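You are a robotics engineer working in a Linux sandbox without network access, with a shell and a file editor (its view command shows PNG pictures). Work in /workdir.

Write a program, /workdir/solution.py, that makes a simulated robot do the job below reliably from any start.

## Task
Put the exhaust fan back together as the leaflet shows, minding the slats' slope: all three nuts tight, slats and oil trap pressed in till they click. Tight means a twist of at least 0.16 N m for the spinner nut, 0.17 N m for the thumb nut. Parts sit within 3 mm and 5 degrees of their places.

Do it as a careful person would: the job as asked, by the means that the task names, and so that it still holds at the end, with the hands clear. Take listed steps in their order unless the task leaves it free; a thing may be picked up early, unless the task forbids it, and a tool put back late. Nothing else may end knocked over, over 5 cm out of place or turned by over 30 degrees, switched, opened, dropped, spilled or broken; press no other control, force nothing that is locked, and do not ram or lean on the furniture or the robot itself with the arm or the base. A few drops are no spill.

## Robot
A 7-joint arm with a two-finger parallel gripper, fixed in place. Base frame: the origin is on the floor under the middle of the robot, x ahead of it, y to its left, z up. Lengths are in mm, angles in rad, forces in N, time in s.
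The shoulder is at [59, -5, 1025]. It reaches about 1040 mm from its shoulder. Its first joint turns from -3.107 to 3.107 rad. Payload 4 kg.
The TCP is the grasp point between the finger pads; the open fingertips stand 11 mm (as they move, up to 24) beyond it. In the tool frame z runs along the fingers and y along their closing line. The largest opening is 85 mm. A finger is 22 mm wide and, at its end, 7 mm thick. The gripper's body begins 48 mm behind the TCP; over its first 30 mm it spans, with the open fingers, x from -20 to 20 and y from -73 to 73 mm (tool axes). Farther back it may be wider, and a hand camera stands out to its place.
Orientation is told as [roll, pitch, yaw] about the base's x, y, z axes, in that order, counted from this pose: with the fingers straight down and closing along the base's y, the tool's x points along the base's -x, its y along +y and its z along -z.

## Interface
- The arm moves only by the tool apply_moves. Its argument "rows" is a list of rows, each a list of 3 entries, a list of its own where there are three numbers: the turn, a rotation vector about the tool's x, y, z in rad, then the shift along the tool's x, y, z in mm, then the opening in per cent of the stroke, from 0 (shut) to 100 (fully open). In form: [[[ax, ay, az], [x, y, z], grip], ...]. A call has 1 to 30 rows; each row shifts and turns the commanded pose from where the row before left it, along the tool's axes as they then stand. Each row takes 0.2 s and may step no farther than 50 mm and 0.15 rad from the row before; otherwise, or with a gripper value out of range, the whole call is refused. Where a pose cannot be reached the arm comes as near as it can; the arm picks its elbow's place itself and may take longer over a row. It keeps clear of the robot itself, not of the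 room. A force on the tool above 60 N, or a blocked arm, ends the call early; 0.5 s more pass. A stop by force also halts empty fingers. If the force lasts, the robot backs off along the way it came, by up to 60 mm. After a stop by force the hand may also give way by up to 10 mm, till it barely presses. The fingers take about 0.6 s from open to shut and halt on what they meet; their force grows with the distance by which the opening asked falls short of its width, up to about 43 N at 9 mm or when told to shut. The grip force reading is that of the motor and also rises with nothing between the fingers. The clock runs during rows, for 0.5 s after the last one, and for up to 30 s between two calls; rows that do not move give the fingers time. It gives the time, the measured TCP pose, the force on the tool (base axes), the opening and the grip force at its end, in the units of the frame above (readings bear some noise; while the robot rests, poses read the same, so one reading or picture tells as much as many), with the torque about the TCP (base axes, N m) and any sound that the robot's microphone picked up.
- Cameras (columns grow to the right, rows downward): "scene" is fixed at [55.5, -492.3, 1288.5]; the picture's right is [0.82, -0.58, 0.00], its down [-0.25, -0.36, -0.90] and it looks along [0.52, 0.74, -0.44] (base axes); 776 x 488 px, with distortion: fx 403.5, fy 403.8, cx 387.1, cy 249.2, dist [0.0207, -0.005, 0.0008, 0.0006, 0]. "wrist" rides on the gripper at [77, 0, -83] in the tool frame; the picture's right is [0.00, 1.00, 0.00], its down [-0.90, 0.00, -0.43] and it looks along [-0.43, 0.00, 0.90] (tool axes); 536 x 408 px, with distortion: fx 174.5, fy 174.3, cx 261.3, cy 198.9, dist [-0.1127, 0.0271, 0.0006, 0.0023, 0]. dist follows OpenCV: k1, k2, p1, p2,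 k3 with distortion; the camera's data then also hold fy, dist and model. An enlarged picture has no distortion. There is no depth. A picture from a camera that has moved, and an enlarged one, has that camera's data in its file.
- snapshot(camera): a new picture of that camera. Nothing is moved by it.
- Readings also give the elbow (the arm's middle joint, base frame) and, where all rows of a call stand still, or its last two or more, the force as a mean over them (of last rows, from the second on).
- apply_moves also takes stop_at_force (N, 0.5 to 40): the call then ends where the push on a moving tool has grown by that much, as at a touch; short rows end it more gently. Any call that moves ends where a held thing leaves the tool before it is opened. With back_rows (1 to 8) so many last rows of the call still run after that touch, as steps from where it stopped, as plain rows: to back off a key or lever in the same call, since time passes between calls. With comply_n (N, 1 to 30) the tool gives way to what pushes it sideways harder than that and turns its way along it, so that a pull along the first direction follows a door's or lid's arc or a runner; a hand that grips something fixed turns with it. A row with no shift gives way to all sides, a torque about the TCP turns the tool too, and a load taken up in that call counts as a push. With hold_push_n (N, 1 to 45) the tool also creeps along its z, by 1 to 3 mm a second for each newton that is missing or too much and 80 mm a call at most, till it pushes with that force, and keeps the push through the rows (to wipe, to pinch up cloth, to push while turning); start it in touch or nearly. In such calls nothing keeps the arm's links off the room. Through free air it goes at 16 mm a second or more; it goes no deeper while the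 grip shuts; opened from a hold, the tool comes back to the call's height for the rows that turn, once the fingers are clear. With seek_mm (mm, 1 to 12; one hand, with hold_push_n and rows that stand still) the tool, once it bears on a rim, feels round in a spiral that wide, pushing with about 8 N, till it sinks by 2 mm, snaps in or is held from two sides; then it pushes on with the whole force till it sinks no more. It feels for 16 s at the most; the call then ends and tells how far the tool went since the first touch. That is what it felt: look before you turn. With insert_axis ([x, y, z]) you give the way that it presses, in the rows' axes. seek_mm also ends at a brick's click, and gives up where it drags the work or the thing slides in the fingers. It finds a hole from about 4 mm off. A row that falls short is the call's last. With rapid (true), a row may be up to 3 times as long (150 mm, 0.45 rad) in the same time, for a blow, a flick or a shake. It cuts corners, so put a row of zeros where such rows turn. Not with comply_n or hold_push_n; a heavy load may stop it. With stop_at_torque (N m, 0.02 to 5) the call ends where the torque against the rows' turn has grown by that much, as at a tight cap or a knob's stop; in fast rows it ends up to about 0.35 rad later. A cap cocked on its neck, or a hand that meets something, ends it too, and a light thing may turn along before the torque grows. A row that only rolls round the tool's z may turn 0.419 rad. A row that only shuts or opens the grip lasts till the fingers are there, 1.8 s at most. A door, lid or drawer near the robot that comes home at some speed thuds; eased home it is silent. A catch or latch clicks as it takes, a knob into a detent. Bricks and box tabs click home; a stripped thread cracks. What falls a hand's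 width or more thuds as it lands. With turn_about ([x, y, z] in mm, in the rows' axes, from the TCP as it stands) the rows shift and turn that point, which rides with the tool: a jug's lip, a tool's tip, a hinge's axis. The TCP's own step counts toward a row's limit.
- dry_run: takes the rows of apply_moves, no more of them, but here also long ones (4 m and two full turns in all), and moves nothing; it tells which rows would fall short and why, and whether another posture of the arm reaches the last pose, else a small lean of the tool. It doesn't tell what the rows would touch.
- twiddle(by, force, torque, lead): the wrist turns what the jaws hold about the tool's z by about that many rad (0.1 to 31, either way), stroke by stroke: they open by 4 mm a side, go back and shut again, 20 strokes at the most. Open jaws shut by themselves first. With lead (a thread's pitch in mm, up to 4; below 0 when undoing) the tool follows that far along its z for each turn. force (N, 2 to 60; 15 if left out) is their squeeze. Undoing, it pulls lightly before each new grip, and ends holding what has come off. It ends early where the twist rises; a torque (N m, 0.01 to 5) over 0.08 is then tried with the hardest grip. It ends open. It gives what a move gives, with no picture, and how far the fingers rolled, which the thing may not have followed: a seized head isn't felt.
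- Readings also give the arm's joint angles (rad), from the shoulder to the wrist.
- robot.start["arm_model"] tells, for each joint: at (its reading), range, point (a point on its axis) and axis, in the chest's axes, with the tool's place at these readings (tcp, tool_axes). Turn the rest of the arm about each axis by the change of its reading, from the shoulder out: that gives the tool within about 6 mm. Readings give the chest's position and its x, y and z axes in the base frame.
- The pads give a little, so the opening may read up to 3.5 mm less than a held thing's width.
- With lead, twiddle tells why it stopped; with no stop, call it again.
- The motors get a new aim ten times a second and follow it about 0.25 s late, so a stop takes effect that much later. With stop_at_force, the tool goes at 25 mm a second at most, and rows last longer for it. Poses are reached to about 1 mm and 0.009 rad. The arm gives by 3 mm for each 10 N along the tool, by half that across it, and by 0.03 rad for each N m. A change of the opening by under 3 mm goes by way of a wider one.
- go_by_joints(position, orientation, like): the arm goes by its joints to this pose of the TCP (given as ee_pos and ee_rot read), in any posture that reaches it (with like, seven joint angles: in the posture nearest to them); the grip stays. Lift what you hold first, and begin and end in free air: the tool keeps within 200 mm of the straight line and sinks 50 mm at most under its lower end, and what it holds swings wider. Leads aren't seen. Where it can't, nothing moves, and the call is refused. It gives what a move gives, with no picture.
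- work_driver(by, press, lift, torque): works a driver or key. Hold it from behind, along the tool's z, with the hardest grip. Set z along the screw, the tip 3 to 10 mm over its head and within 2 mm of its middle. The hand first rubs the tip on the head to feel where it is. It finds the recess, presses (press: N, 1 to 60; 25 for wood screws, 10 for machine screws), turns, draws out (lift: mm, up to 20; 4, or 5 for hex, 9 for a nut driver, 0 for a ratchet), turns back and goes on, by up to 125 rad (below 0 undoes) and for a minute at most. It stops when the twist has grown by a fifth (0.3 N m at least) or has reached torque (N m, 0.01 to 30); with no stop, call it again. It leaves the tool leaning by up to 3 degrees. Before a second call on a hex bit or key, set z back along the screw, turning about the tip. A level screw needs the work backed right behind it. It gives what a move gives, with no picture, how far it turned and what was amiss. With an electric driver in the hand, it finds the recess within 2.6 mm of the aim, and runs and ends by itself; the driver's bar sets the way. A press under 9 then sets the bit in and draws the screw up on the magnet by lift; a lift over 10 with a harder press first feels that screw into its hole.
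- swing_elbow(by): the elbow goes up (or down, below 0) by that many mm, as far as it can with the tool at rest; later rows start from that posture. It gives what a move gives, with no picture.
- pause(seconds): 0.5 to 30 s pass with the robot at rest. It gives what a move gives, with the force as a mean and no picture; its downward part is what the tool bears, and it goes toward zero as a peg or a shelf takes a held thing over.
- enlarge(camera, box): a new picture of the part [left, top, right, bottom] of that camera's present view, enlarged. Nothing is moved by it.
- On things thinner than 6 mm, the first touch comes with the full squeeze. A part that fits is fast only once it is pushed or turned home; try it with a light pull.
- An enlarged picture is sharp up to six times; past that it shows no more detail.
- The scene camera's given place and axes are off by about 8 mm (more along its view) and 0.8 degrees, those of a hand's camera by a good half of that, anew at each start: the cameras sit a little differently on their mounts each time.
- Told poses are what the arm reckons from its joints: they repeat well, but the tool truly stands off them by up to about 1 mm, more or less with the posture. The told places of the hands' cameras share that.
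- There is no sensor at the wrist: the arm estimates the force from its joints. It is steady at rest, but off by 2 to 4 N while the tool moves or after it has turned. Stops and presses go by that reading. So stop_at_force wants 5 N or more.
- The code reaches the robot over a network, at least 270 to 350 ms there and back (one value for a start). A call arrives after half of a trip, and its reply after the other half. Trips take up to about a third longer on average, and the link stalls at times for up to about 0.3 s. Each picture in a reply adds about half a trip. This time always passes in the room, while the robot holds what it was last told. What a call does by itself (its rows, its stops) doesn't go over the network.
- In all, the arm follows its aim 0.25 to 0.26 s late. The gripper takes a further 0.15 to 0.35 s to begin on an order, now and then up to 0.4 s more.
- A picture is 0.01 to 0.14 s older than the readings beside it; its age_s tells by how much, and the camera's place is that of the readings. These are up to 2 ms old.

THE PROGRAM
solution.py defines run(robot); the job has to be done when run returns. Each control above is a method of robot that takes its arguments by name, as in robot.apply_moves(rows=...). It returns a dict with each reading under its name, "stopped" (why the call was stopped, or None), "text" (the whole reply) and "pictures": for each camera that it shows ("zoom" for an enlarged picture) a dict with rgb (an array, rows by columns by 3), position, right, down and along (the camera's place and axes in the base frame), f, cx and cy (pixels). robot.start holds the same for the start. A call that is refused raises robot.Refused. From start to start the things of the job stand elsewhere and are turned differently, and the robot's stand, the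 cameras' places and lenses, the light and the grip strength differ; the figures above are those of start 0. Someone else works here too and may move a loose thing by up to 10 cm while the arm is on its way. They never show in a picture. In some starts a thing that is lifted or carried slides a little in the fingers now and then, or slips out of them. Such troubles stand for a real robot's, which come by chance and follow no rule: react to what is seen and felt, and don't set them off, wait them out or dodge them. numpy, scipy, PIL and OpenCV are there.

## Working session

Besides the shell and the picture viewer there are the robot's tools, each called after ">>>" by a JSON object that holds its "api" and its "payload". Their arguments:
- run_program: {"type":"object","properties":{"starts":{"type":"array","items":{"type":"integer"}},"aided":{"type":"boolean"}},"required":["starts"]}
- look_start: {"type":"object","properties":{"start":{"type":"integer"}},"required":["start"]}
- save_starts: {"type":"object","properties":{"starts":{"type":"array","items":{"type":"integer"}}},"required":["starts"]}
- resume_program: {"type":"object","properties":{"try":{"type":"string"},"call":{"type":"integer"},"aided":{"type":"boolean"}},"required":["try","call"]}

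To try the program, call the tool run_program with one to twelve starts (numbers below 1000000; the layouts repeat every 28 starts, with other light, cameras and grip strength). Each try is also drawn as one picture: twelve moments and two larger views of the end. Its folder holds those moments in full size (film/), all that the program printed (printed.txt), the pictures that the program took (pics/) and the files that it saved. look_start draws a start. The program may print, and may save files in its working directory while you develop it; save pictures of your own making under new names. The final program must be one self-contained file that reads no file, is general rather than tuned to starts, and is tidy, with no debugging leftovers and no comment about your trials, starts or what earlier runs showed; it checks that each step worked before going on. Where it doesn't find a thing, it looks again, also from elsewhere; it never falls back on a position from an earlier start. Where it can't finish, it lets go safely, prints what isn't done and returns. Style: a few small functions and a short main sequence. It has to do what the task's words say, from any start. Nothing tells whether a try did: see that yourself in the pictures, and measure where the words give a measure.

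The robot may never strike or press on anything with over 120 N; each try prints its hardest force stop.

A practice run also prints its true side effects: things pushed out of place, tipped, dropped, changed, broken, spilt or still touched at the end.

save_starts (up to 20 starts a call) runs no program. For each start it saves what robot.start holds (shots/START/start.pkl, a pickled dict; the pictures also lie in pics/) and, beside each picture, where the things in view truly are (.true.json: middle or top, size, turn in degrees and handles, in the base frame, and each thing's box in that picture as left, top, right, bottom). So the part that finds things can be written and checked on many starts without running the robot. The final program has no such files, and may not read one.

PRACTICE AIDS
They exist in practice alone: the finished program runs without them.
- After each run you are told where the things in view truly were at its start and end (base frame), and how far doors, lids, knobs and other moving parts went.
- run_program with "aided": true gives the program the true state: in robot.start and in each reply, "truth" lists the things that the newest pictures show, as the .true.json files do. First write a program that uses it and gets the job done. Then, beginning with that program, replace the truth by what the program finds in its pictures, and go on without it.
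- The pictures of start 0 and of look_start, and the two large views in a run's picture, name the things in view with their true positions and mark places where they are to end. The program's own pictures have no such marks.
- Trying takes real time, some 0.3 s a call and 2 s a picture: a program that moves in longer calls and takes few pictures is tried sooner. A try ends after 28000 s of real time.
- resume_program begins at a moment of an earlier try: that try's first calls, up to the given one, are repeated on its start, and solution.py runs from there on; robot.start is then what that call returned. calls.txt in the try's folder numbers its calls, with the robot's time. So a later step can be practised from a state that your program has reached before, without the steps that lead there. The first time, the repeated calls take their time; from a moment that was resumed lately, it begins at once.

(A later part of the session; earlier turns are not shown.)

```bash
cd /workdir && cat src/c_shapes.py src/d_parts.py src/e_eye.py
```

```text
# ---------------------------------------------------------------- shapes

def line(a, b, gap=3.0):
    """Points along an edge, each with the edge's direction."""
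    a, b = np.array(a, float), np.array(b, float)
    count = max(1, int(norm(b - a) / gap))
    return np.array([[a + (b - a) * (i + 1) / (count + 1), (b - a) / norm(b - a)] for i in range(count)])


def circle(radius, z, x=0.0, y=0.0, count=40):
    return np.array([[[x + radius * np.cos(a), y + radius * np.sin(a), z], [-np.sin(a), np.cos(a), 0]]
                     for a in np.arange(count) * 2 * pi / count])


def rectangle(half_x, half_y, z, x=0.0, y=0.0, gap=3.0):
    corners = [(x + i * half_x, y + j * half_y, z) for i, j in ((-1, -1), (1, -1), (1, 1), (-1, 1))]
    return np.concatenate([line(corners[k - 1], corners[k], gap) for k in range(4)])


class Solid:
    """A convex body, given by its bounding planes and the points along its edges."""

    def __init__(self, planes, edges):
        self.planes, self.edges = np.array(planes, float), np.concatenate(edges)

    def at(self, pose):
        return Solid(self.planes @ inv(pose), [moved(pose, self.edges)])

    def distance(self, points):
        return (points @ self.planes[:, :3].T + self.planes[:, 3]).max(axis=-1)

    def hides(self, points, eye, margin=-0.25):
        """Which of the points lie in the solid or behind it, seen from the eye."""
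        out = points @ self.planes[:, :3].T + self.planes[:, 3] - margin
        rate = (eye - points) @ self.planes[:, :3].T + 1e-9
        enter = np.where(rate < 0, -out / rate, 0).max(axis=1)
        leave = np.where(rate > 0, -out / rate, 1).min(axis=1)
        return np.maximum(enter, 0) < np.minimum(leave, 1)


def moved(pose, edges):
    return np.stack([apply(pose, edges[:, 0]), edges[:, 1] @ pose[:3, :3].T], axis=1)


def block(half_x, half_y, low, high, x=0.0, y=0.0, gap=3.0):
    planes = [[1, 0, 0, -x - half_x], [-1, 0, 0, x - half_x], [0, 1, 0, -y - half_y], [0, -1, 0, y - half_y],
              [0, 0, 1, -high], [0, 0, -1, low]]
    posts = [line((x + i, y + j, low), (x + i, y + j, high), gap)
             for i in (-half_x, half_x) for j in (-half_y, half_y)]
    return Solid(planes, [rectangle(half_x, half_y, z, x, y, gap) for z in (low, high)] + posts)


def drum(radius, low, high, x=0.0, y=0.0):
    sides = [[np.cos(a), np.sin(a), 0, -radius - x * np.cos(a) - y * np.sin(a)] for a in np.arange(24) * pi / 12]
    return Solid(sides + [[0, 0, 1, -high], [0, 0, -1, low]], [circle(radius, z, x, y) for z in (low, high)])


@cache
def gripper(opening):
    """The pads, the fingers' links and the gripper's body, in the tool frame."""
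    tip, inner = fingertip(opening), opening / 2
    solids = [block(20, 45, -78, -48, gap=8), block(14, 70, -90, -48, gap=8), block(30, 40, -95, -78, gap=8),
              block(38, 42, -140, -95, gap=8)]
    for side in (-1, 1):
        solids += [block(11, 3.7, tip - 38, tip, y=side * (inner + 3.7)),
                   block(8, 4, tip - 38, tip - 12, y=side * (inner + 11), gap=6),
                   block(19.5, 10, -48, tip - 38, y=side * (inner + 11), gap=8),
                   block(14, 10, -48, tip - 44, y=side * (inner + 28), gap=8)]
    return solids



class Shape:
    """A part, with its origin under its middle. A camera knows it by its edges, and by the colour at its core
    (least and most hue, saturation and brightness). rolls are the ways in which it may lie. Pictures of it reach
    as far as field; that is made wider where the edges only roughly match the part."""

    def __init__(self, name, solids, edges, core, colour, rolls=(0,), rounded=False, field=None):
        self.name, self.solids, self.core, self.colour, self.rounded = name, solids, core[:, 0], colour, rounded
        self.edges = np.random.default_rng(0).permutation(np.concatenate(edges))
        self.hull = np.concatenate([solid.edges[:, 0] for solid in solids])
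        self.middle = np.array([0, 0, self.hull[:, 2].max() / 2])
        self.radius = norm(self.hull - self.middle, axis=1).max()
        self.field = field or 0.9 * self.radius + 20
        self.stances = [raised(turn(x=roll), -apply(turn(x=roll), self.hull)[:, 2].min()) for roll in rolls]

    def hides(self, pose, points, eye, margin=-0.25):
        points, eye = apply(inv(pose), points), apply(inv(pose), eye)
        return np.any([solid.hides(points, eye, margin) for solid in self.solids], axis=0)

    def seen_from(self, pose, eye, count=None):
        """The edges that the part doesn't hide itself, and the flanks of a round one."""
        edges = self.edges[:count]
        if self.rounded:
            x, y, _ = apply(inv(pose), eye)
            radius, _, height = self.solids[0].edges[:, 0].max(axis=0)
            flanks = np.concatenate([line((0, side, 0), (0, side, height), radius / 7) for side in (-radius, radius)])
            edges = np.concatenate([edges, moved(turn(z=np.arctan2(y, x)), flanks)])
        edges = moved(pose, edges)
        return edges[~self.hides(pose, edges[:, 0], eye)]


def edges_of(*solids):
    return [solid.edges for solid in solids]


def ring(name, radius, height, hole, colour, rolls):
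    body = drum(radius, 0, height)
    return Shape(name, [body], [body.edges, circle(hole, height, count=20)],
                 circle((radius + hole) / 2, height - 1, count=6), colour, rolls, rounded=True)


FLANGE, STUD_TIP, POCKET_Y = 84.0, 111.0, -119.4
STUDS = [(-91, 94), (91, 94)]
SLOTS = [64, 32, 0, -32, -64]
SLAT_SOLIDS = [block(5.8, 9.4, 10.3, 35, gap=2), block(80, 12.9, -1.1, 1.1, gap=8).at(shift(z=18.2) @ turn(x=0.75)),
               *[block(*size, x=x, gap=2.5) for x in (-85, 85) for size in ((4.8, 9.4, 8, 26.6), (4.1, 7.3, 0, 8))]]
WALLS = [block(*size, 0, FLANGE, y=78 + size[1], gap=8).at(turn(z=yaw + k * pi / 2))
         for k in range(4) for yaw, size in ((0, (105, 13.5)), (pi / 4, (32, 19)))]
TRAP_SOLIDS = [block(24.8, 10.7, 0, 35), block(27.7, 13.3, 35, 43.5)]

HOUSING = Shape("housing", [*WALLS, block(31, 14.5, 50, FLANGE, y=POCKET_Y),
                            *[drum(3, FLANGE, STUD_TIP, *stud) for stud in STUDS]],
                [circle(77.8, FLANGE, count=90), rectangle(104.7, 104.7, FLANGE, gap=8),
                 rectangle(25.3, 11.3, FLANGE, y=POCKET_Y)],
                circle(92, FLANGE, count=12), [(-60, 0, 90), (300, 0.2, 300)])
POCKET = Shape("pocket", HOUSING.solids[8:9],
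               [rectangle(*size, FLANGE, y=POCKET_Y, gap=2) for size in ((25.3, 11.3), (30.8, 14.4))],
               circle(13, FLANGE, y=POCKET_Y), HOUSING.colour)
SPACER = ring("spacer", 10.8, 9.8, 4.3, [(33, 0.08, 60), (75, 1, 300)], (0, pi / 2))
ROTOR = Shape("rotor", [drum(18, 0, 26), drum(73, 4, 22)], [circle(17.8, 25.7), circle(4.1, 26, count=24)],
              circle(11, 25, count=8), [(200, 0.35, 50), (228, 1, 300)], rounded=True)
WASHER = ring("washer", 12.8, 4, 4.3, [(-15, 0.3, 50), (13, 1, 300)], (0, 0.45, 0.85))
SPINNER = Shape("spinner nut", [drum(16.3, 0, 10.6), drum(11, 10.6, 18), drum(5, 18, 21)],
                [circle(16.3, 0), circle(16.3, 10.6)], circle(8, 15, count=6),
                [(150, 0, 110), (300, 0.17, 300)], (0, pi / 2), rounded=True, field=90)
FRAME = Shape("frame", [block(*bar, 0, 15.6, x, y, gap=6) for bar, x, y in
                        (((13.5, 105), -91.5, 0), ((13.5, 105), 91.5, 0), ((78, 11), 0, -94), ((78, 11), 0, 94))],
              [rectangle(104.9, 104.9, 15.6, gap=12), rectangle(77.9, 82.8, 15.6, gap=12),
               *[circle(3.3, 15.6, *stud, count=24) for stud in STUDS],
               *[rectangle(4.2, 8.3, 15.6, x, y, gap=4) for x in (-85, 85) for y in SLOTS]],
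              rectangle(97, 94, 15, gap=60), [(-60, 0, 35), (26, 0.5, 190)])
THUMB_NUT = Shape("thumb nut", [drum(11.7, 0, 13.6)],
                  [circle(12.7, 0), circle(11.7, 13.6), circle(3.3, 13.6, count=20)], circle(7.7, 12.6, count=6),
                  [(150, 0, 0), (300, 0.35, 140)], (0, pi / 2), rounded=True, field=90)
NUTS = (SPINNER, THUMB_NUT)
SLAT = Shape("slat", SLAT_SOLIDS, edges_of(*SLAT_SOLIDS), line((-100, 0, 18), (100, 0, 18), gap=22),
             [(-60, 0, 50), (300, 0.1, 300)], (0, pi / 2, -pi / 2))
TRAP = Shape("oil trap", TRAP_SOLIDS, edges_of(*TRAP_SOLIDS), rectangle(18, 4, 30, gap=12),
             [(20, 0.6, 40), (35, 1, 300)], (0, 1.5, -1.5, pi))


def tray(half_x, half_y):
    """A tray; only its rim is taken for solid."""
    rim = [block(*size, 0, RIM, *(side * np.array(middle)), gap=4) for side in (-1, 1) for size, middle in
           (((1.5, half_y - 1), (half_x - 2.5, 0)), ((half_x - 1, 1.5), (0, half_y - 2.5)))]
    return Shape("tray", rim, [rectangle(half_x, half_y, RIM, gap=8)],
                 circle(0, FLOOR, half_x - 10, half_y - 10, count=1), [(-60, 0, 30), (300, 0.3, 300)])


FLOOR, RIM = 3.8, 11.0
TRAYS = [tray(130, 170), tray(130, 180)]

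# ---------------------------------------------------------------- seeing

def camera_pose(picture):
    pose = shift(*picture["position"])
    axes = np.stack([picture["right"], picture["down"], picture["along"]], axis=1)
    pose[:3, :3] = Rotation.from_matrix(axes).as_matrix()
    return pose


def sample(image, pixels, border=cv2.BORDER_CONSTANT):
    return cv2.remap(image, pixels.astype(np.float32), None, cv2.INTER_LINEAR, None, border)


class Eye:
    """The hand camera. Its mount is the told one until it has been calibrated."""

    def __init__(self, arm):
        self.arm, self.lens = arm, arm.robot.start["pictures"]["wrist"]
        self.told = self.mount = inv(arm.pose) @ camera_pose(self.lens)
        self.white = np.array([1.0, 1.0, 0.92])

    def vantages(self, point, height, slants, yaw=0.0):
        """Tool poses from which the camera, that high over the point, sees it at these slants (ahead, left).
        They are all leaned alike, and drawn together, as far as the arm needs it."""
        options = [(lean, share) for lean in np.arange(-0.6, 0.9, 0.05) for share in (1, 0.75, 0.5)]
        for lean, share in sorted(options, key=lambda option: abs(option[0]) - 1.2 * option[1]):
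            frame = turn(z=bearing(point)) @ turn(y=-lean) @ turn(z=yaw)
            tools = []
            for ahead, left in share * np.array(slants):
                sight = apply(frame, [np.tan(ahead), np.tan(left), -1])
                camera = point + sight * height / sight[2]
                turns = [frame @ turn(y=-ahead - pitch) @ DOWN for pitch in (0.1, -0.05, 0.25)]
                poses = [shift(*camera - apply(axes, place(self.mount))) @ axes for axes in turns]
                tools += [pose for pose in poses if reachable(pose)][:1]
            if len(tools) == len(slants):
                return tools
        return []

    def look(self, point, half, screens=()):
        """An enlarged picture that reaches that far round the point. Screens are (shape, pose) that hide things."""
        lens = self.lens
        rows, columns = lens["rgb"].shape[:2]
        spot = apply(inv(self.arm.pose @ self.mount), point)
        spot[2] = max(spot[2], 50)
        matrix = np.array([[lens["f"], 0, lens["cx"]], [0, lens.get("fy", lens["f"]), lens["cy"]], [0, 0, 1]])
        span = np.array([0, half * norm(spot) / spot[2], 0])
        top, bottom = cv2.projectPoints(np.array([spot - span, spot + span]), np.zeros(3), np.zeros(3), matrix,
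                                        np.array(lens.get("dist", np.zeros(5)), float))[0][:, 0]
        size = np.array([columns, rows]) * np.clip(abs(bottom[1] - top[1]) / rows, 1 / 6, 1)
        corner = np.clip((top + bottom - size) / 2, 0, [columns, rows] - size)
        reply = self.arm.robot.enlarge(camera="wrist", box=[int(v) for v in (*corner, *corner + size)])
        return View(self, reply["pictures"]["zoom"], self.arm.pose, self.arm.opening, screens)


class View:
    """A picture, with the pose of the tool that it was taken from."""

    def __init__(self, eye, picture, tool, opening, screens=()):
        self.eye, self.tool = eye, tool
        self.focal, self.centre = picture["f"], np.array([picture["cx"], picture["cy"]])
        self.image = cv2.GaussianBlur(picture["rgb"].astype(np.float32), (0, 0), 0.8)
        self.size = np.array(self.image.shape[1::-1])
        self.screens = gripper(round(opening)) + [solid.at(inv(self.tool) @ pose)
                                                  for shape, pose in screens for solid in shape.solids]

    @cached_property
    def grain(self):
        """For each pixel, the doubled direction of the edge there."""
        dy, dx = np.gradient(self.image, axis=(0, 1))
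        tensor = np.stack([dx * dx - dy * dy, 2 * dx * dy, dx * dx + dy * dy], axis=2).sum(axis=3)
        tensor = cv2.GaussianBlur(tensor, (0, 0), 1.0)
        return tensor[..., :2] / (tensor[..., 2:] + 20)

    @property
    def camera(self):
        return self.tool @ self.eye.mount

    def pixels(self, points):
        points = apply(inv(self.camera), points)
        return points[..., :2] / np.maximum(points[..., 2:], 1) * self.focal + self.centre

    def rays(self, pixels):
        flat = (pixels - self.centre) / self.focal
        return np.concatenate([flat, np.ones_like(flat[..., :1])], axis=-1) @ self.camera[:3, :3].T

    def shows(self, points):
        """Which points are in the picture and not behind the fingers or another screen."""
        pixels, points = self.pixels(points), apply(inv(self.tool), points)
        behind = [solid.hides(points, place(self.eye.mount), margin=0.7) for solid in self.screens]
        return np.all((pixels > 3) & (pixels < self.size - 4), axis=1) & ~np.any(behind, axis=0)

    def visible(self, shape, pose):
        edges = shape.seen_from(pose, place(self.camera))
        return edges[self.shows(edges[:, 0])]

    def colours(self, pixels):
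        return sample(self.image, pixels, cv2.BORDER_REPLICATE)

    def coloured(self, shape):
        """Where the picture has the part's colour."""
        hsv = cv2.cvtColor((self.image / self.eye.white).astype(np.float32), cv2.COLOR_RGB2HSV)
        hsv[..., 0] = (hsv[..., 0] + 60) % 360 - 60
        return cv2.inRange(hsv, *np.array(shape.colour, float)) // 255

    def likeness(self, edges, offsets=np.zeros((1, 3))):
        """For each offset, how well the directions of the picture's edges match these edges, from -1 to 1."""
        if len(edges) < 8:
            return np.zeros(len(offsets))
        points = edges[:, 0] + offsets.mean(axis=0)
        u, v = (self.pixels(points + 0.1 * edges[:, 1]) - self.pixels(points)).T
        length = np.hypot(u, v)[:, None] + 1e-6
        wanted, weights = np.c_[v * v - u * u, -2 * u * v] / length ** 2, length / length.sum()
        wanted = weights * (wanted - 0.8 * (weights * wanted).sum(axis=0))
        return np.tensordot(sample(self.grain, self.pixels(edges[:, 0] + offsets[:, None])), wanted)

    def nearest_edges(self, edges, reach):
        """For each edge point, the normal of the plane through the camera and the picture's edge near it,
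        and that edge's contrast."""
        pixels = self.pixels(edges[:, 0])
        along = self.pixels(edges[:, 0] + 0.1 * edges[:, 1]) - pixels + 1e-9
        along /= norm(along, axis=1, keepdims=True)
        across = along[:, ::-1] * [-1, 1]
        reach = max(2.0, reach * self.focal / norm(edges[:, 0] - place(self.camera), axis=1).mean())
        offsets = np.arange(-int(reach) - 2, int(reach) + 3)
        probes = pixels[:, None] + offsets[:, None] * across[:, None]
        profile = np.mean([self.colours(probes + k * along[:, None]) for k in (-3, -1.5, 0, 1.5, 3)], axis=0)
        slope = norm(profile[:, 2:] - profile[:, :-2], axis=2)
        left, mid, right = slope[:, :-2], slope[:, 1:-1], slope[:, 2:]
        peaks = np.where((mid >= left) & (mid >= right), mid, 0)
        best = np.arange(len(edges)), (np.sqrt(peaks) * np.exp(-0.5 * (offsets[2:-2] / reach) ** 2)).argmax(axis=1)
        fine = (right[best] - left[best]) / np.maximum(4 * mid[best] - 2 * left[best] - 2 * right[best], 1e-3)
        found = pixels + (offsets[2:-2][best[1]] + np.clip(fine, -0.5, 0.5))[:, None] * across
        normals = np.cross(self.rays(found), self.rays(found + along))
        return normals / norm(normals, axis=1, keepdims=True), peaks[best]


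def nudged(pose, change):
    """The pose shifted, and turned about its own origin, along the base's axes."""
    return shift(*place(pose) + change[:3]) @ turn(*change[3:]) @ shift(*-place(pose)) @ pose


def difference(pose, other):
    return np.r_[place(pose) - place(other), rotvec(pose @ inv(other))]


def edge_equations(shape, pose, view, reach):
    """Linear equations, in pixels, for the change of the part's pose and of the camera's mount."""
    edges = view.visible(shape, pose)
    if len(edges) == 0:
        return np.zeros((0, 14))
    normals, contrast = view.nearest_edges(edges, reach)
    sight = edges[:, 0] - place(view.camera)
    normals *= view.focal / norm(sight, axis=1, keepdims=True)
    axes = view.camera[:3, :3]
    return np.c_[normals, np.cross(edges[:, 0] - place(pose), normals), -normals @ axes,
                 -np.cross(sight, normals) @ axes, -(normals * sight).sum(axis=1), np.clip((contrast - 2) / 6, 0, 1)]


def refine(shape, guess, views, spread, reaches=(2, 1, 0.5, 0.5), mount_spread=(0,) * 6):
    """Draws the shape's edges onto those of the pictures; gives how well they agree (up to 1), and its pose."""
    pose, spread = guess, np.r_[spread, mount_spread] + 1e-7
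    for reach in reaches:
        table = np.concatenate([edge_equations(shape, pose, view, reach) for view in views])
        slopes, misses, trust = table[:, :12] * spread, table[:, 12], table[:, 13]
        prior = np.r_[difference(guess, pose), np.zeros(6)] / spread
        change = np.zeros(12)
        for scale in 0.4 + reach * np.array([4, 2, 1, 0.7, 0.7]):
            weights = trust / (1 + ((misses - slopes @ change) / scale) ** 2) ** 2
            change = np.linalg.solve(slopes.T * weights @ slopes + np.eye(12), slopes.T * weights @ misses + prior)
        change *= spread
        pose = nudged(pose, change[:6])
        views[0].eye.mount = views[0].eye.mount @ shift(*change[6:9]) @ turn(*change[9:])
    likeness = np.mean([view.likeness(view.visible(shape, pose)) for view in views])
    return (likeness + np.sum(trust * (abs(misses) < 1.2)) / max(len(trust), 20)) / 2, pose



def sightings(shape, view, table):
    """Rough poses on the table at which the picture may show the part, each with a score."""
    mask, eye = view.coloured(shape), place(view.camera)
    pitch = 3 if mask.sum() > 12000 else 2
    rays = view.rays(pitch * np.argwhere(mask[::pitch, ::pitch])[:, ::-1])
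    found = []
    for stance in shape.stances:
        count = 1 if shape.rounded and stance[2, 2] > 0.99 else int(np.clip(1.4 * shape.radius, 16, 120))
        level = eye + rays * (table + 2 + apply(stance, shape.core[0])[2] - eye[2]) / rays[:, 2:]
        for pose in (turn(z=2 * pi * k / count) @ stance for k in range(count)):
            core = apply(pose, shape.core)
            spots = level - core[0]
            for point in core[:0:-1]:
                spots = spots[sample(mask, view.pixels(spots + point)[None])[0] > 0] if len(spots) else spots
            if len(spots):
                edges = shape.seen_from(pose, eye - spots.mean(axis=0), count=200)
                spots = spots[np.argsort(-view.likeness(edges[:30], spots))[:150]]
                scored = zip(view.likeness(edges, spots), spots)
                found += distinct(shape, [(score, shift(*spot) @ pose) for score, spot in scored if score > 0.25])
    return found


def distinct(shape, scored, count=8, distance=20, angle=pi):
    """The best of the scored poses, leaving out those that are near a better one."""
    poses = np.array([pose for _, pose in scored]).reshape(-1, 4, 4)
    scores, middles = np.array([score for score, _ in scored]), poses @ np.r_[shape.middle, 1]
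    kept, left = [], np.argsort(-scores)
    while len(left) and len(kept) < count:
        kept.append(scored[left[0]])
        left = left[(norm(middles[left] - middles[left[0]], axis=1) > distance)
                    | (norm((poses[left] - poses[left[0]])[:, :3, :3], axis=(1, 2)) > 1.4 * angle)]
    return kept


def identify(shape, views, table, floor):
    """The parts of this shape that the views show, the surest first, each with its score.
    floor gives the height of the table or tray under a pose."""
    def fit(guess, tilt=0.15, rise=4.0):
        return refine(shape, guess, views, [4, 4, rise, tilt, tilt, 0.1], reaches=(4, 3, 2, 1, 0.5))

    rough = [pair for view in views for pair in sightings(shape, view, table)]
    fitted = [fit(guess) for _, guess in distinct(shape, rough, count=20, distance=8, angle=0.35)]
    found = []
    for score, pose in distinct(shape, fitted, count=5, distance=18):
        if shape is TRAP:
            pose = max(pose, pose @ turn(z=pi), key=lambda either: hollowness(either, views))
        elif not shape.rounded:
            score, pose = best([fit(pose), fit(pose @ turn(z=pi))])
        lean, yaw = lean_and_yaw(pose)
        if norm(lean) < (0.45 if shape in NUTS else 2 / shape.radius):
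            level = shift(*place(pose)) @ turn(z=yaw)
            pose = best([fit(level, tilt=0), fit(raised(level, floor(level) - level[2, 3]), tilt=0, rise=0.02)])[1]
        found.append((score, pose))
    return [(score, pose) for score, pose in found if score > (0.5 if pose[2, 2] > 0.9 else 0.6)]


def best(scored):
    return max(scored, key=lambda pair: pair[0])


def hollowness(pose, views):
    """Above 0 if the oil trap's +y face shows inner walls, below 0 if it is smooth, 0 if it isn't seen."""
    spreads = []
    for view in views:
        for z in range(3, 30, 2):
            row = apply(pose, line((-23, 10.8, z), (23, 10.8, z), gap=1)[:, 0])
            if not TRAP.hides(pose, row + 4 * pose[:3, 2], place(view.camera)).any() and view.shows(row).all():
                red = np.log(view.colours(view.pixels(row)[None])[0, :, 0] + 5)
                spreads.append(abs(red[3:] - red[:-3]).max())
    return np.mean(spreads) - 0.2 if len(spreads) > 3 else 0.0
```

```bash
cd /workdir && cat dev/mk.py dev/trace.py && head -60 runs/023_start14/trace.txt | cut -c1-200
```

```text
"mk.py [limit=N] [run:call ...]  -> solution.py with tracing;  mk.py final -> plain"
import sys,glob,pickle,base64,re
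src=''.join(open(f).read() for f in sorted(glob.glob('/workdir/src/[a-z]_*.py')))
src=re.sub(r'\n{4,}','\n\n\n',src)
if sys.argv[1:]!=['final']:
    states=[];o=dict(limit=0,troubles=4,sim=2000)
    for a in sys.argv[1:]:
        if '=' in a: o[a.split('=')[0]]=int(a.split('=')[1]); continue
        run,call=a.split(':'); st=pickle.load(open(f'/workdir/runs/{run}/state{call}.pkl','rb')); st['eye']['lens']={k:v for k,v in st['eye']['lens'].items() if k!='rgb'}
        f=open(f'/workdir/runs/{run}/log.pkl','rb')
        for i in range(int(call)+1):
            r=pickle.load(f)[2]
            if 'ee_pos' in r: st['pos']=r['ee_pos']; last=i
        print(run,'resume at call',last)
        states.append(base64.b64encode(pickle.dumps(st)).decode())
    src+=open('/workdir/dev/trace.py').read()+f'_STATES={states!r}\n_LIMIT,_TROUBLES,_SIM={tuple(o.values())}\n'
open('/workdir/solution.py','w').write(src); compile(src,'s','exec')


# ---- dev tracing
import pickle, time, traceback
np.set_printoptions(precision=2, suppress=True, linewidth=200)
_STD = {'text','t','ee_pos','ee_rot','wrist_force','torque','opening','finger_force','joint angles','elbow','chest position','chest axes','truth','pictures','mean force'}
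class _T: tries=[]; troubles=0; t0=time.time(); depth=0; stack=[]; rec=None; out=None; fits=None; bench=None
def _say(*a):
    print(f'{_T.rec.n:4d} {_T.rec.t:6.1f}', '  '*len(_T.stack)+' '.join(str(x) for x in a), file=_T.out, flush=True)
class _Rec:
    def __init__(s, robot):
        s.r = robot; s.start = robot.start; s.Refused = robot.Refused; s.f = open('log.pkl', 'wb'); s.n = 0; s.t=0; s.truth=[]
        pickle.dump(('start', {}, robot.start), s.f)
    def __getattr__(s, name):
        def call(**kw):
            r = getattr(s.r, name)(**kw); s.n += 1; s.t=r.get('t',s.t)
            pickle.dump((name, kw, r), s.f); s.f.flush()
            if name=='enlarge': s.truth=r.get('truth',[])
            else:
                ex=[l[:150] for l in r['text'].split('\n') if l.split(':')[0] not in _STD and not l.startswith('joints allow')]
                _say('.',name[:5],len(kw.get('rows',[])),{k[-6:]:np.round(v,2).tolist() for k,v in kw.items() if k not in('rows','insert_axis')} or '',r.get('ee_pos'),'F',r.get('mean force') or r.get('wrist_force'),'Tz',r.get('torque',[0,0,0])[2],'op',r.get('opening'),ex or '')
            return r
        return call
def _fmt(x):
    if isinstance(x,Grip): return f'Grip(w{x.width:.0f} lean{np.arccos(-x.tool[2,2].clip(-1,1)):.2f})'
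    if isinstance(x,Step): return x.shape.name
    if isinstance(x,Shape): return x.name
    if isinstance(x,np.ndarray) and x.shape==(4,4):
        l,y=lean_and_yaw(x if x[2,2]>-0.3 else x@DOWN); return f'<{x[0,3]:.2f} {x[1,3]:.2f} {x[2,3]:.2f} y{np.degrees(y):.1f} l{np.degrees(norm(l)):.1f}>'
    if isinstance(x,(list,tuple)): return '['+' '.join(_fmt(v) for v in x[:7])+']'
    if isinstance(x,View): return f'v{x.n}'
    if isinstance(x,Bench): return ''
    if isinstance(x,(float,np.floating)): return f'{x:.2f}'
    return str(x)
def _wrap(name, args=True):
    f=globals()[name]
    def g(*a,**k):
        if a and isinstance(a[0],Bench): _T.bench=a[0]
        if args: _say('>',name,*[_fmt(x) for x in a if not isinstance(x,list)])
        if name=='install': _save()
        if name=='free_hand': _T.troubles+=1
        if name in('fetch','height_over','survey') and (_T.troubles>=_TROUBLES or _T.rec.t-_T.rec.start['t']>_SIM): raise Lost('dev limit')
        _T.stack.append(name); c=time.process_time()
        try: r=f(*a,**k)
        except Trouble as e:
            _T.stack.pop()
            if not getattr(e,'said',0): _say('!!',name,e); e.said=1
            raise
        _T.stack.pop(); c=time.process_time()-c
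        if _T.tries:
            t=max(_T.tries,key=lambda t:t[0]); _say('~',t[1],t[2],f'{t[0]:.2f}',t[3][:3],np.degrees(t[3][3:]),len(_T.tries)); _T.tries.clear()
        if r is not None or c>3: _say('<',name,_fmt(r),f'cpu{c:.0f}' if c>3 else '')
        if name in('height_over','identify','line_up'):
            sh=a[0] if name=='identify' else a[1].shape
            _say('  truth',[(t['centre'],t['yaw'],t['tilt']) for t in _T.rec.truth if sh.name in t['name'] or name!='identify' and 'housing' in t['name']])
        if name=='find_trays': _say('  trays',[(TRAYS.index(x),_fmt(p)) for x,p in a[0].trays])
        if name=='survey':
            for sh,v in a[0].loose.items(): _say('  loose',sh.name,_fmt(v))
        return r
    globals()[name]=g
def _save():
    b=_T.bench; idx=lambda sh,seat:[(i,j) for i,st in enumerate(STEPS) for j,x in enumerate(st.seats) if x is seat][0]
    pickle.dump(dict(fan=b.fan,loose={k.name:v for k,v in b.loose.items()},fitted=[idx(*p) for p in b.fitted],trays=[(TRAYS.index(a),p) for a,p in b.trays],surveys=b.surveys,
        eye={k:v for k,v in vars(b.eye).items() if k!='arm'},width=b.arm.width),open(f'state{_T.rec.n}.pkl','wb'))
_vi=View.__init__
def _vinit(s,*a,**k): _vi(s,*a,**k); s.n=_T.rec.n
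View.__init__=_vinit
_refine=refine
def refine(shape,guess,views,*a,**k):
    r=_refine(shape,guess,views,*a,**k)
    pickle.dump((_T.rec.n,tuple(_T.stack),shape.name,guess,r,[(v.n,v.tool) for v in views],views[0].eye.mount),_T.fits); _T.fits.flush()
    if _T.stack[-1] in('height_over','find_fan'): _T.tries.append((r[0],shape.name,_fmt(views),difference(r[1],_T.first if _T.tries else guess))); _T.first=_T.first if len(_T.tries)>1 else guess
    elif _T.stack[-1] not in('identify','find_housing','find_trays') or len(a)>2:
        d=difference(r[1],guess); _say('~',shape.name,_fmt(views),f'{r[0]:.2f}',d[:3],np.degrees(d[3:]))
    return r
for _n in 'find_housing draw_clear find_trays survey inspect locate track pick release put_down fetch line_up insert screw press height_over find_fan install free_hand mind_slip start_thread lift_off'.split():
    if _n in globals(): _wrap(_n)
for _n in 'identify tighten'.split():
    if _n in globals(): _wrap(_n,False)
_route=route
def route(b,step,pose,stops):
    _T.depth+=1; c=time.process_time(); r=_route(b,step,pose,stops); _T.depth-=1
    if _T.depth==0: _say('< route',stops,_fmt(r),r and f'spare {r[0].spare}',f'cpu{time.process_time()-c:.0f}')
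    return r
_run=run
def run(robot):
    _T.out=open('trace.txt','w'); _T.fits=open('fits.pkl','wb'); _T.rec=_Rec(robot); t0=time.time()
    if _STATES and robot.start['t']>0:
        import base64
        st=min((pickle.loads(base64.b64decode(x)) for x in _STATES),key=lambda x:norm(np.array(x['pos'])-robot.start['ee_pos']))
        _T.rec.start=dict(robot.start,pictures={'wrist':st['eye']['lens']})
        def resume(b):
            vars(b.eye).update(st['eye']); b.fan=st['fan']; b.trays=[(TRAYS[a],p) for a,p in st.get('trays',[])]; b.surveys=st['surveys']; b.arm.width=st['width']
            b.loose={s.shape:st['loose'][s.shape.name] for s in STEPS if s.shape.name in st['loose']}; b.fitted=[(STEPS[i].shape,STEPS[i].seats[j]) for i,j in st['fitted']]
            b.eye.lens['rgb']=np.zeros((408,536,3))
            if not b.trays: find_trays(b)
        globals()['find_housing']=resume
    if _LIMIT:
        inst=install; n=[0]
        def limited(b,step):
            n[0]+=1
            if n[0]>_LIMIT: raise Trouble('dev limit')
            inst(b,step)
        globals()['install']=limited
    try: _run(_T.rec)
    except Exception: print(traceback.format_exc()[-700:])
    print(f'sim {_T.rec.t:.0f} real {time.time()-t0:.0f} cpu {time.process_time():.0f} calls {_T.rec.n}')
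   0    0.0 > find_trays 
   1  241.9   . apply 13  [681.7, 236.3, 1101.3] F [-0.81, -0.05, 0.16] Tz 0.01 op 36.8 
   3  245.0   . apply 9  [593.9, 396.6, 1101.0] F [-0.76, 0.09, 0.85] Tz 0.06 op 36.8 
   5  257.6   . apply 25  [665.3, -268.2, 1101.8] F [-0.48, 0.49, 0.18] Tz 0.0 op 36.8 
   7  260.7   . apply 9  [719.0, -93.1, 1100.9] F [-0.37, -0.25, 0.37] Tz 0.04 op 36.8 
   8  260.7 < find_trays None cpu14
   8  260.7   trays [(0, '<700.54 354.65 742.88 y-89.2 l0.0>'), (1, '<704.53 -208.89 742.92 y90.1 l0.0>')]
   8  260.7 > install  spinner nut
   8  260.7   > fetch  spinner nut
   8  260.7     > locate  spinner nut
   8  260.7       > inspect  spinner nut <844.49 -359.19 742.89 y0.0 l0.0>
   9  272.8         . apply 15  [741.1, -418.9, 927.1] F [-0.91, -0.34, -0.11] Tz 0.01 op 36.8 
  11  275.9         . apply 9  [823.2, -238.7, 928.1] F [0.13, 0.42, 0.05] Tz -0.15 op 36.8 
  12  275.9         < identify [[0.86 <844.66 -360.40 740.98 y-4.2 l0.0>]] 
  12  275.9           truth [([845.0, -361.0, 750.0], 159.0, 0)]
  12  275.9       < inspect [<844.66 -360.40 740.98 y-4.2 l0.0> [v10 v12]] 
  12  275.9     < locate [<844.66 -360.40 740.98 y-4.2 l0.0> [v10 v12]] 
  12  275.9     < route 0 None None cpu0
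  12  275.9     > draw_clear  spinner nut <844.66 -360.40 740.98 y-4.2 l0.0>
  12  275.9       < route 0 [Grip(w31 lean0.50) <0.00 0.00 73.70 y0.0 l0.0>] spare 12.0 cpu0
  13  281.0       . apply 12  [840.3, -355.0, 800.1] F [-0.71, -0.52, -0.33] Tz 0.02 op 0.0 
  14  285.9       . apply 20 {'_force': 6} [840.6, -355.9, 785.7] F [0.17, 0.09, 2.27] Tz 0.11 op 0.0 
  15  289.3       . apply 13  [851.7, -375.1, 785.7] F [0.13, 1.18, 2.25] Tz -0.03 op 0.0 
  16  291.3       . apply 6  [852.2, -375.2, 816.1] F [0.52, 0.97, -0.59] Tz 0.08 op 0.0 
  16  291.3     < draw_clear <855.66 -379.45 740.98 y0.0 l0.0> 
  16  291.3     > locate  spinner nut
  16  291.3       > inspect  spinner nut <855.66 -379.45 740.98 y0.0 l0.0>
  17  294.1         . apply 10  [742.5, -435.4, 924.2] F [0.13, 0.69, 0.44] Tz -0.01 op 0.0 
  19  297.2         . apply 9  [828.3, -254.9, 923.2] F [0.52, 0.71, -0.19] Tz 0.08 op 0.0 
  20  297.2         < identify [[0.87 <855.72 -379.05 740.98 y-0.1 l0.0>]] 
  20  297.2           truth [([856.0, -380.0, 750.0], 159.0, 0)]
  20  297.2       < inspect [<855.72 -379.05 740.98 y-0.1 l0.0> [v18 v20]] 
  20  297.2     < locate [<855.72 -379.05 740.98 y-0.1 l0.0> [v18 v20]] 
  20  297.2     < route 0 [Grip(w31 lean0.50) <0.00 0.00 73.70 y0.0 l0.0>] spare 12.0 cpu0
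  20  297.2     > pick  spinner nut <855.72 -379.05 740.98 y-0.1 l0.0> Grip(w31 lean0.50)
  21  302.1       . apply 12  [833.8, -365.9, 805.8] F [0.07, 0.67, -0.87] Tz -0.04 op 42.8 
  22  302.1       ~ spinner nut [v22] 0.86 [ 0.37 -0.06 -0.28] [ 0.  0. -0.]
  22  302.1       ~ spinner nut [v18 v20 v22] 0.86 [ 0.08 -0.01  0.  ] [0. 0. 0.]
  23  305.3       . apply 9 {'_force': 20} [845.6, -373.4, 780.5] F [0.81, 0.02, 0.3] Tz 0.01 op 42.8 
  24  307.9       . apply 8 {'_force': 15} [851.0, -376.7, 769.8] F [0.15, -0.94, -0.39] Tz 0.07 op 42.8 
  25  309.9       . apply 3  [851.0, -376.8, 769.8] F [0.21, -0.54, -0.43] Tz 0.08 op 31.6 
  26  309.9       ~ spinner nut [v26] 0.74 [0.76 0.65 0.01] [-0.   -0.02 -0.  ]
  27  312.4       . apply 6  [851.0, -376.9, 799.6] F [0.56, -0.59, -0.59] Tz 0.07 op 31.6 
  27  312.4   < fetch <0.00 0.00 73.70 y0.0 l0.0> 
  27  312.4   > insert  spinner nut <0.00 0.00 73.70 y0.0 l0.0>
  27  312.4     > line_up  spinner nut <0.00 0.00 73.70 y0.0 l0.0>
  28  318.5       . apply 26  [728.7, 74.1, 867.1] F [0.76, -0.78, -0.71] Tz -0.05 op 31.6 
  28  318.5       > mind_slip  spinner nut
  29  318.5         ~ spinner nut [v29] 0.79 [0.19 0.09 0.  ] [ 0.   -0.01  0.  ]
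  29  318.5         ~ spinner nut [v29] 0.79 [0.   0.01 6.06] [ 0.   -0.01  0.  ]
  29  318.5         ~ spinner nut [v29] 0.80 [0.   0.   3.09] [ 0.   -0.01 -0.  ]
  29  318.5         ~ spinner nut [v29] 0.80 [-0.    0.01  0.13] [ 0. -0.  0.]
  29  318.5         ~ spinner nut [v29] 0.79 [-0.   -0.01 -2.82] [ 0. -0.  0.]
  29  318.5         ~ spinner nut [v29] 0.80 [-0.   -0.01 -5.78] [ 0. -0.  0.]
  29  318.5         ~ spinner nut [v29] 0.80 [-0.    0.01  0.13] [ 0. -0.  0.]
  29  318.5         ~ spinner nut [v29] 0.80 [-0.    0.01  0.13] [ 0. -0.  0.]
  29  318.5         ~ spinner nut [v29] 0.51 [ 4.   -0.02 -1.12] [ 0. -0.  0.]
  29  318.5         ~ spinner nut [v29] 0.81 [-0.18  0.02  3.35] [-0. -0. -0.]
  29  318.5         ~ spinner nut [v29] 0.81 [-0.51  0.01  0.85] [-0. -0. -0.]
  29  318.5         ~ spinner nut [v29] 0.83 [-0.8  -0.02 -1.72] [-0. -0. -0.]
```

```bash
cd /workdir && python3 dev/mk.py && df -h /workdir | tail -1 && du -sh runs
```

```text
/dev/vda        252G  7.4G   74G  10% /
5.8G	runs
```

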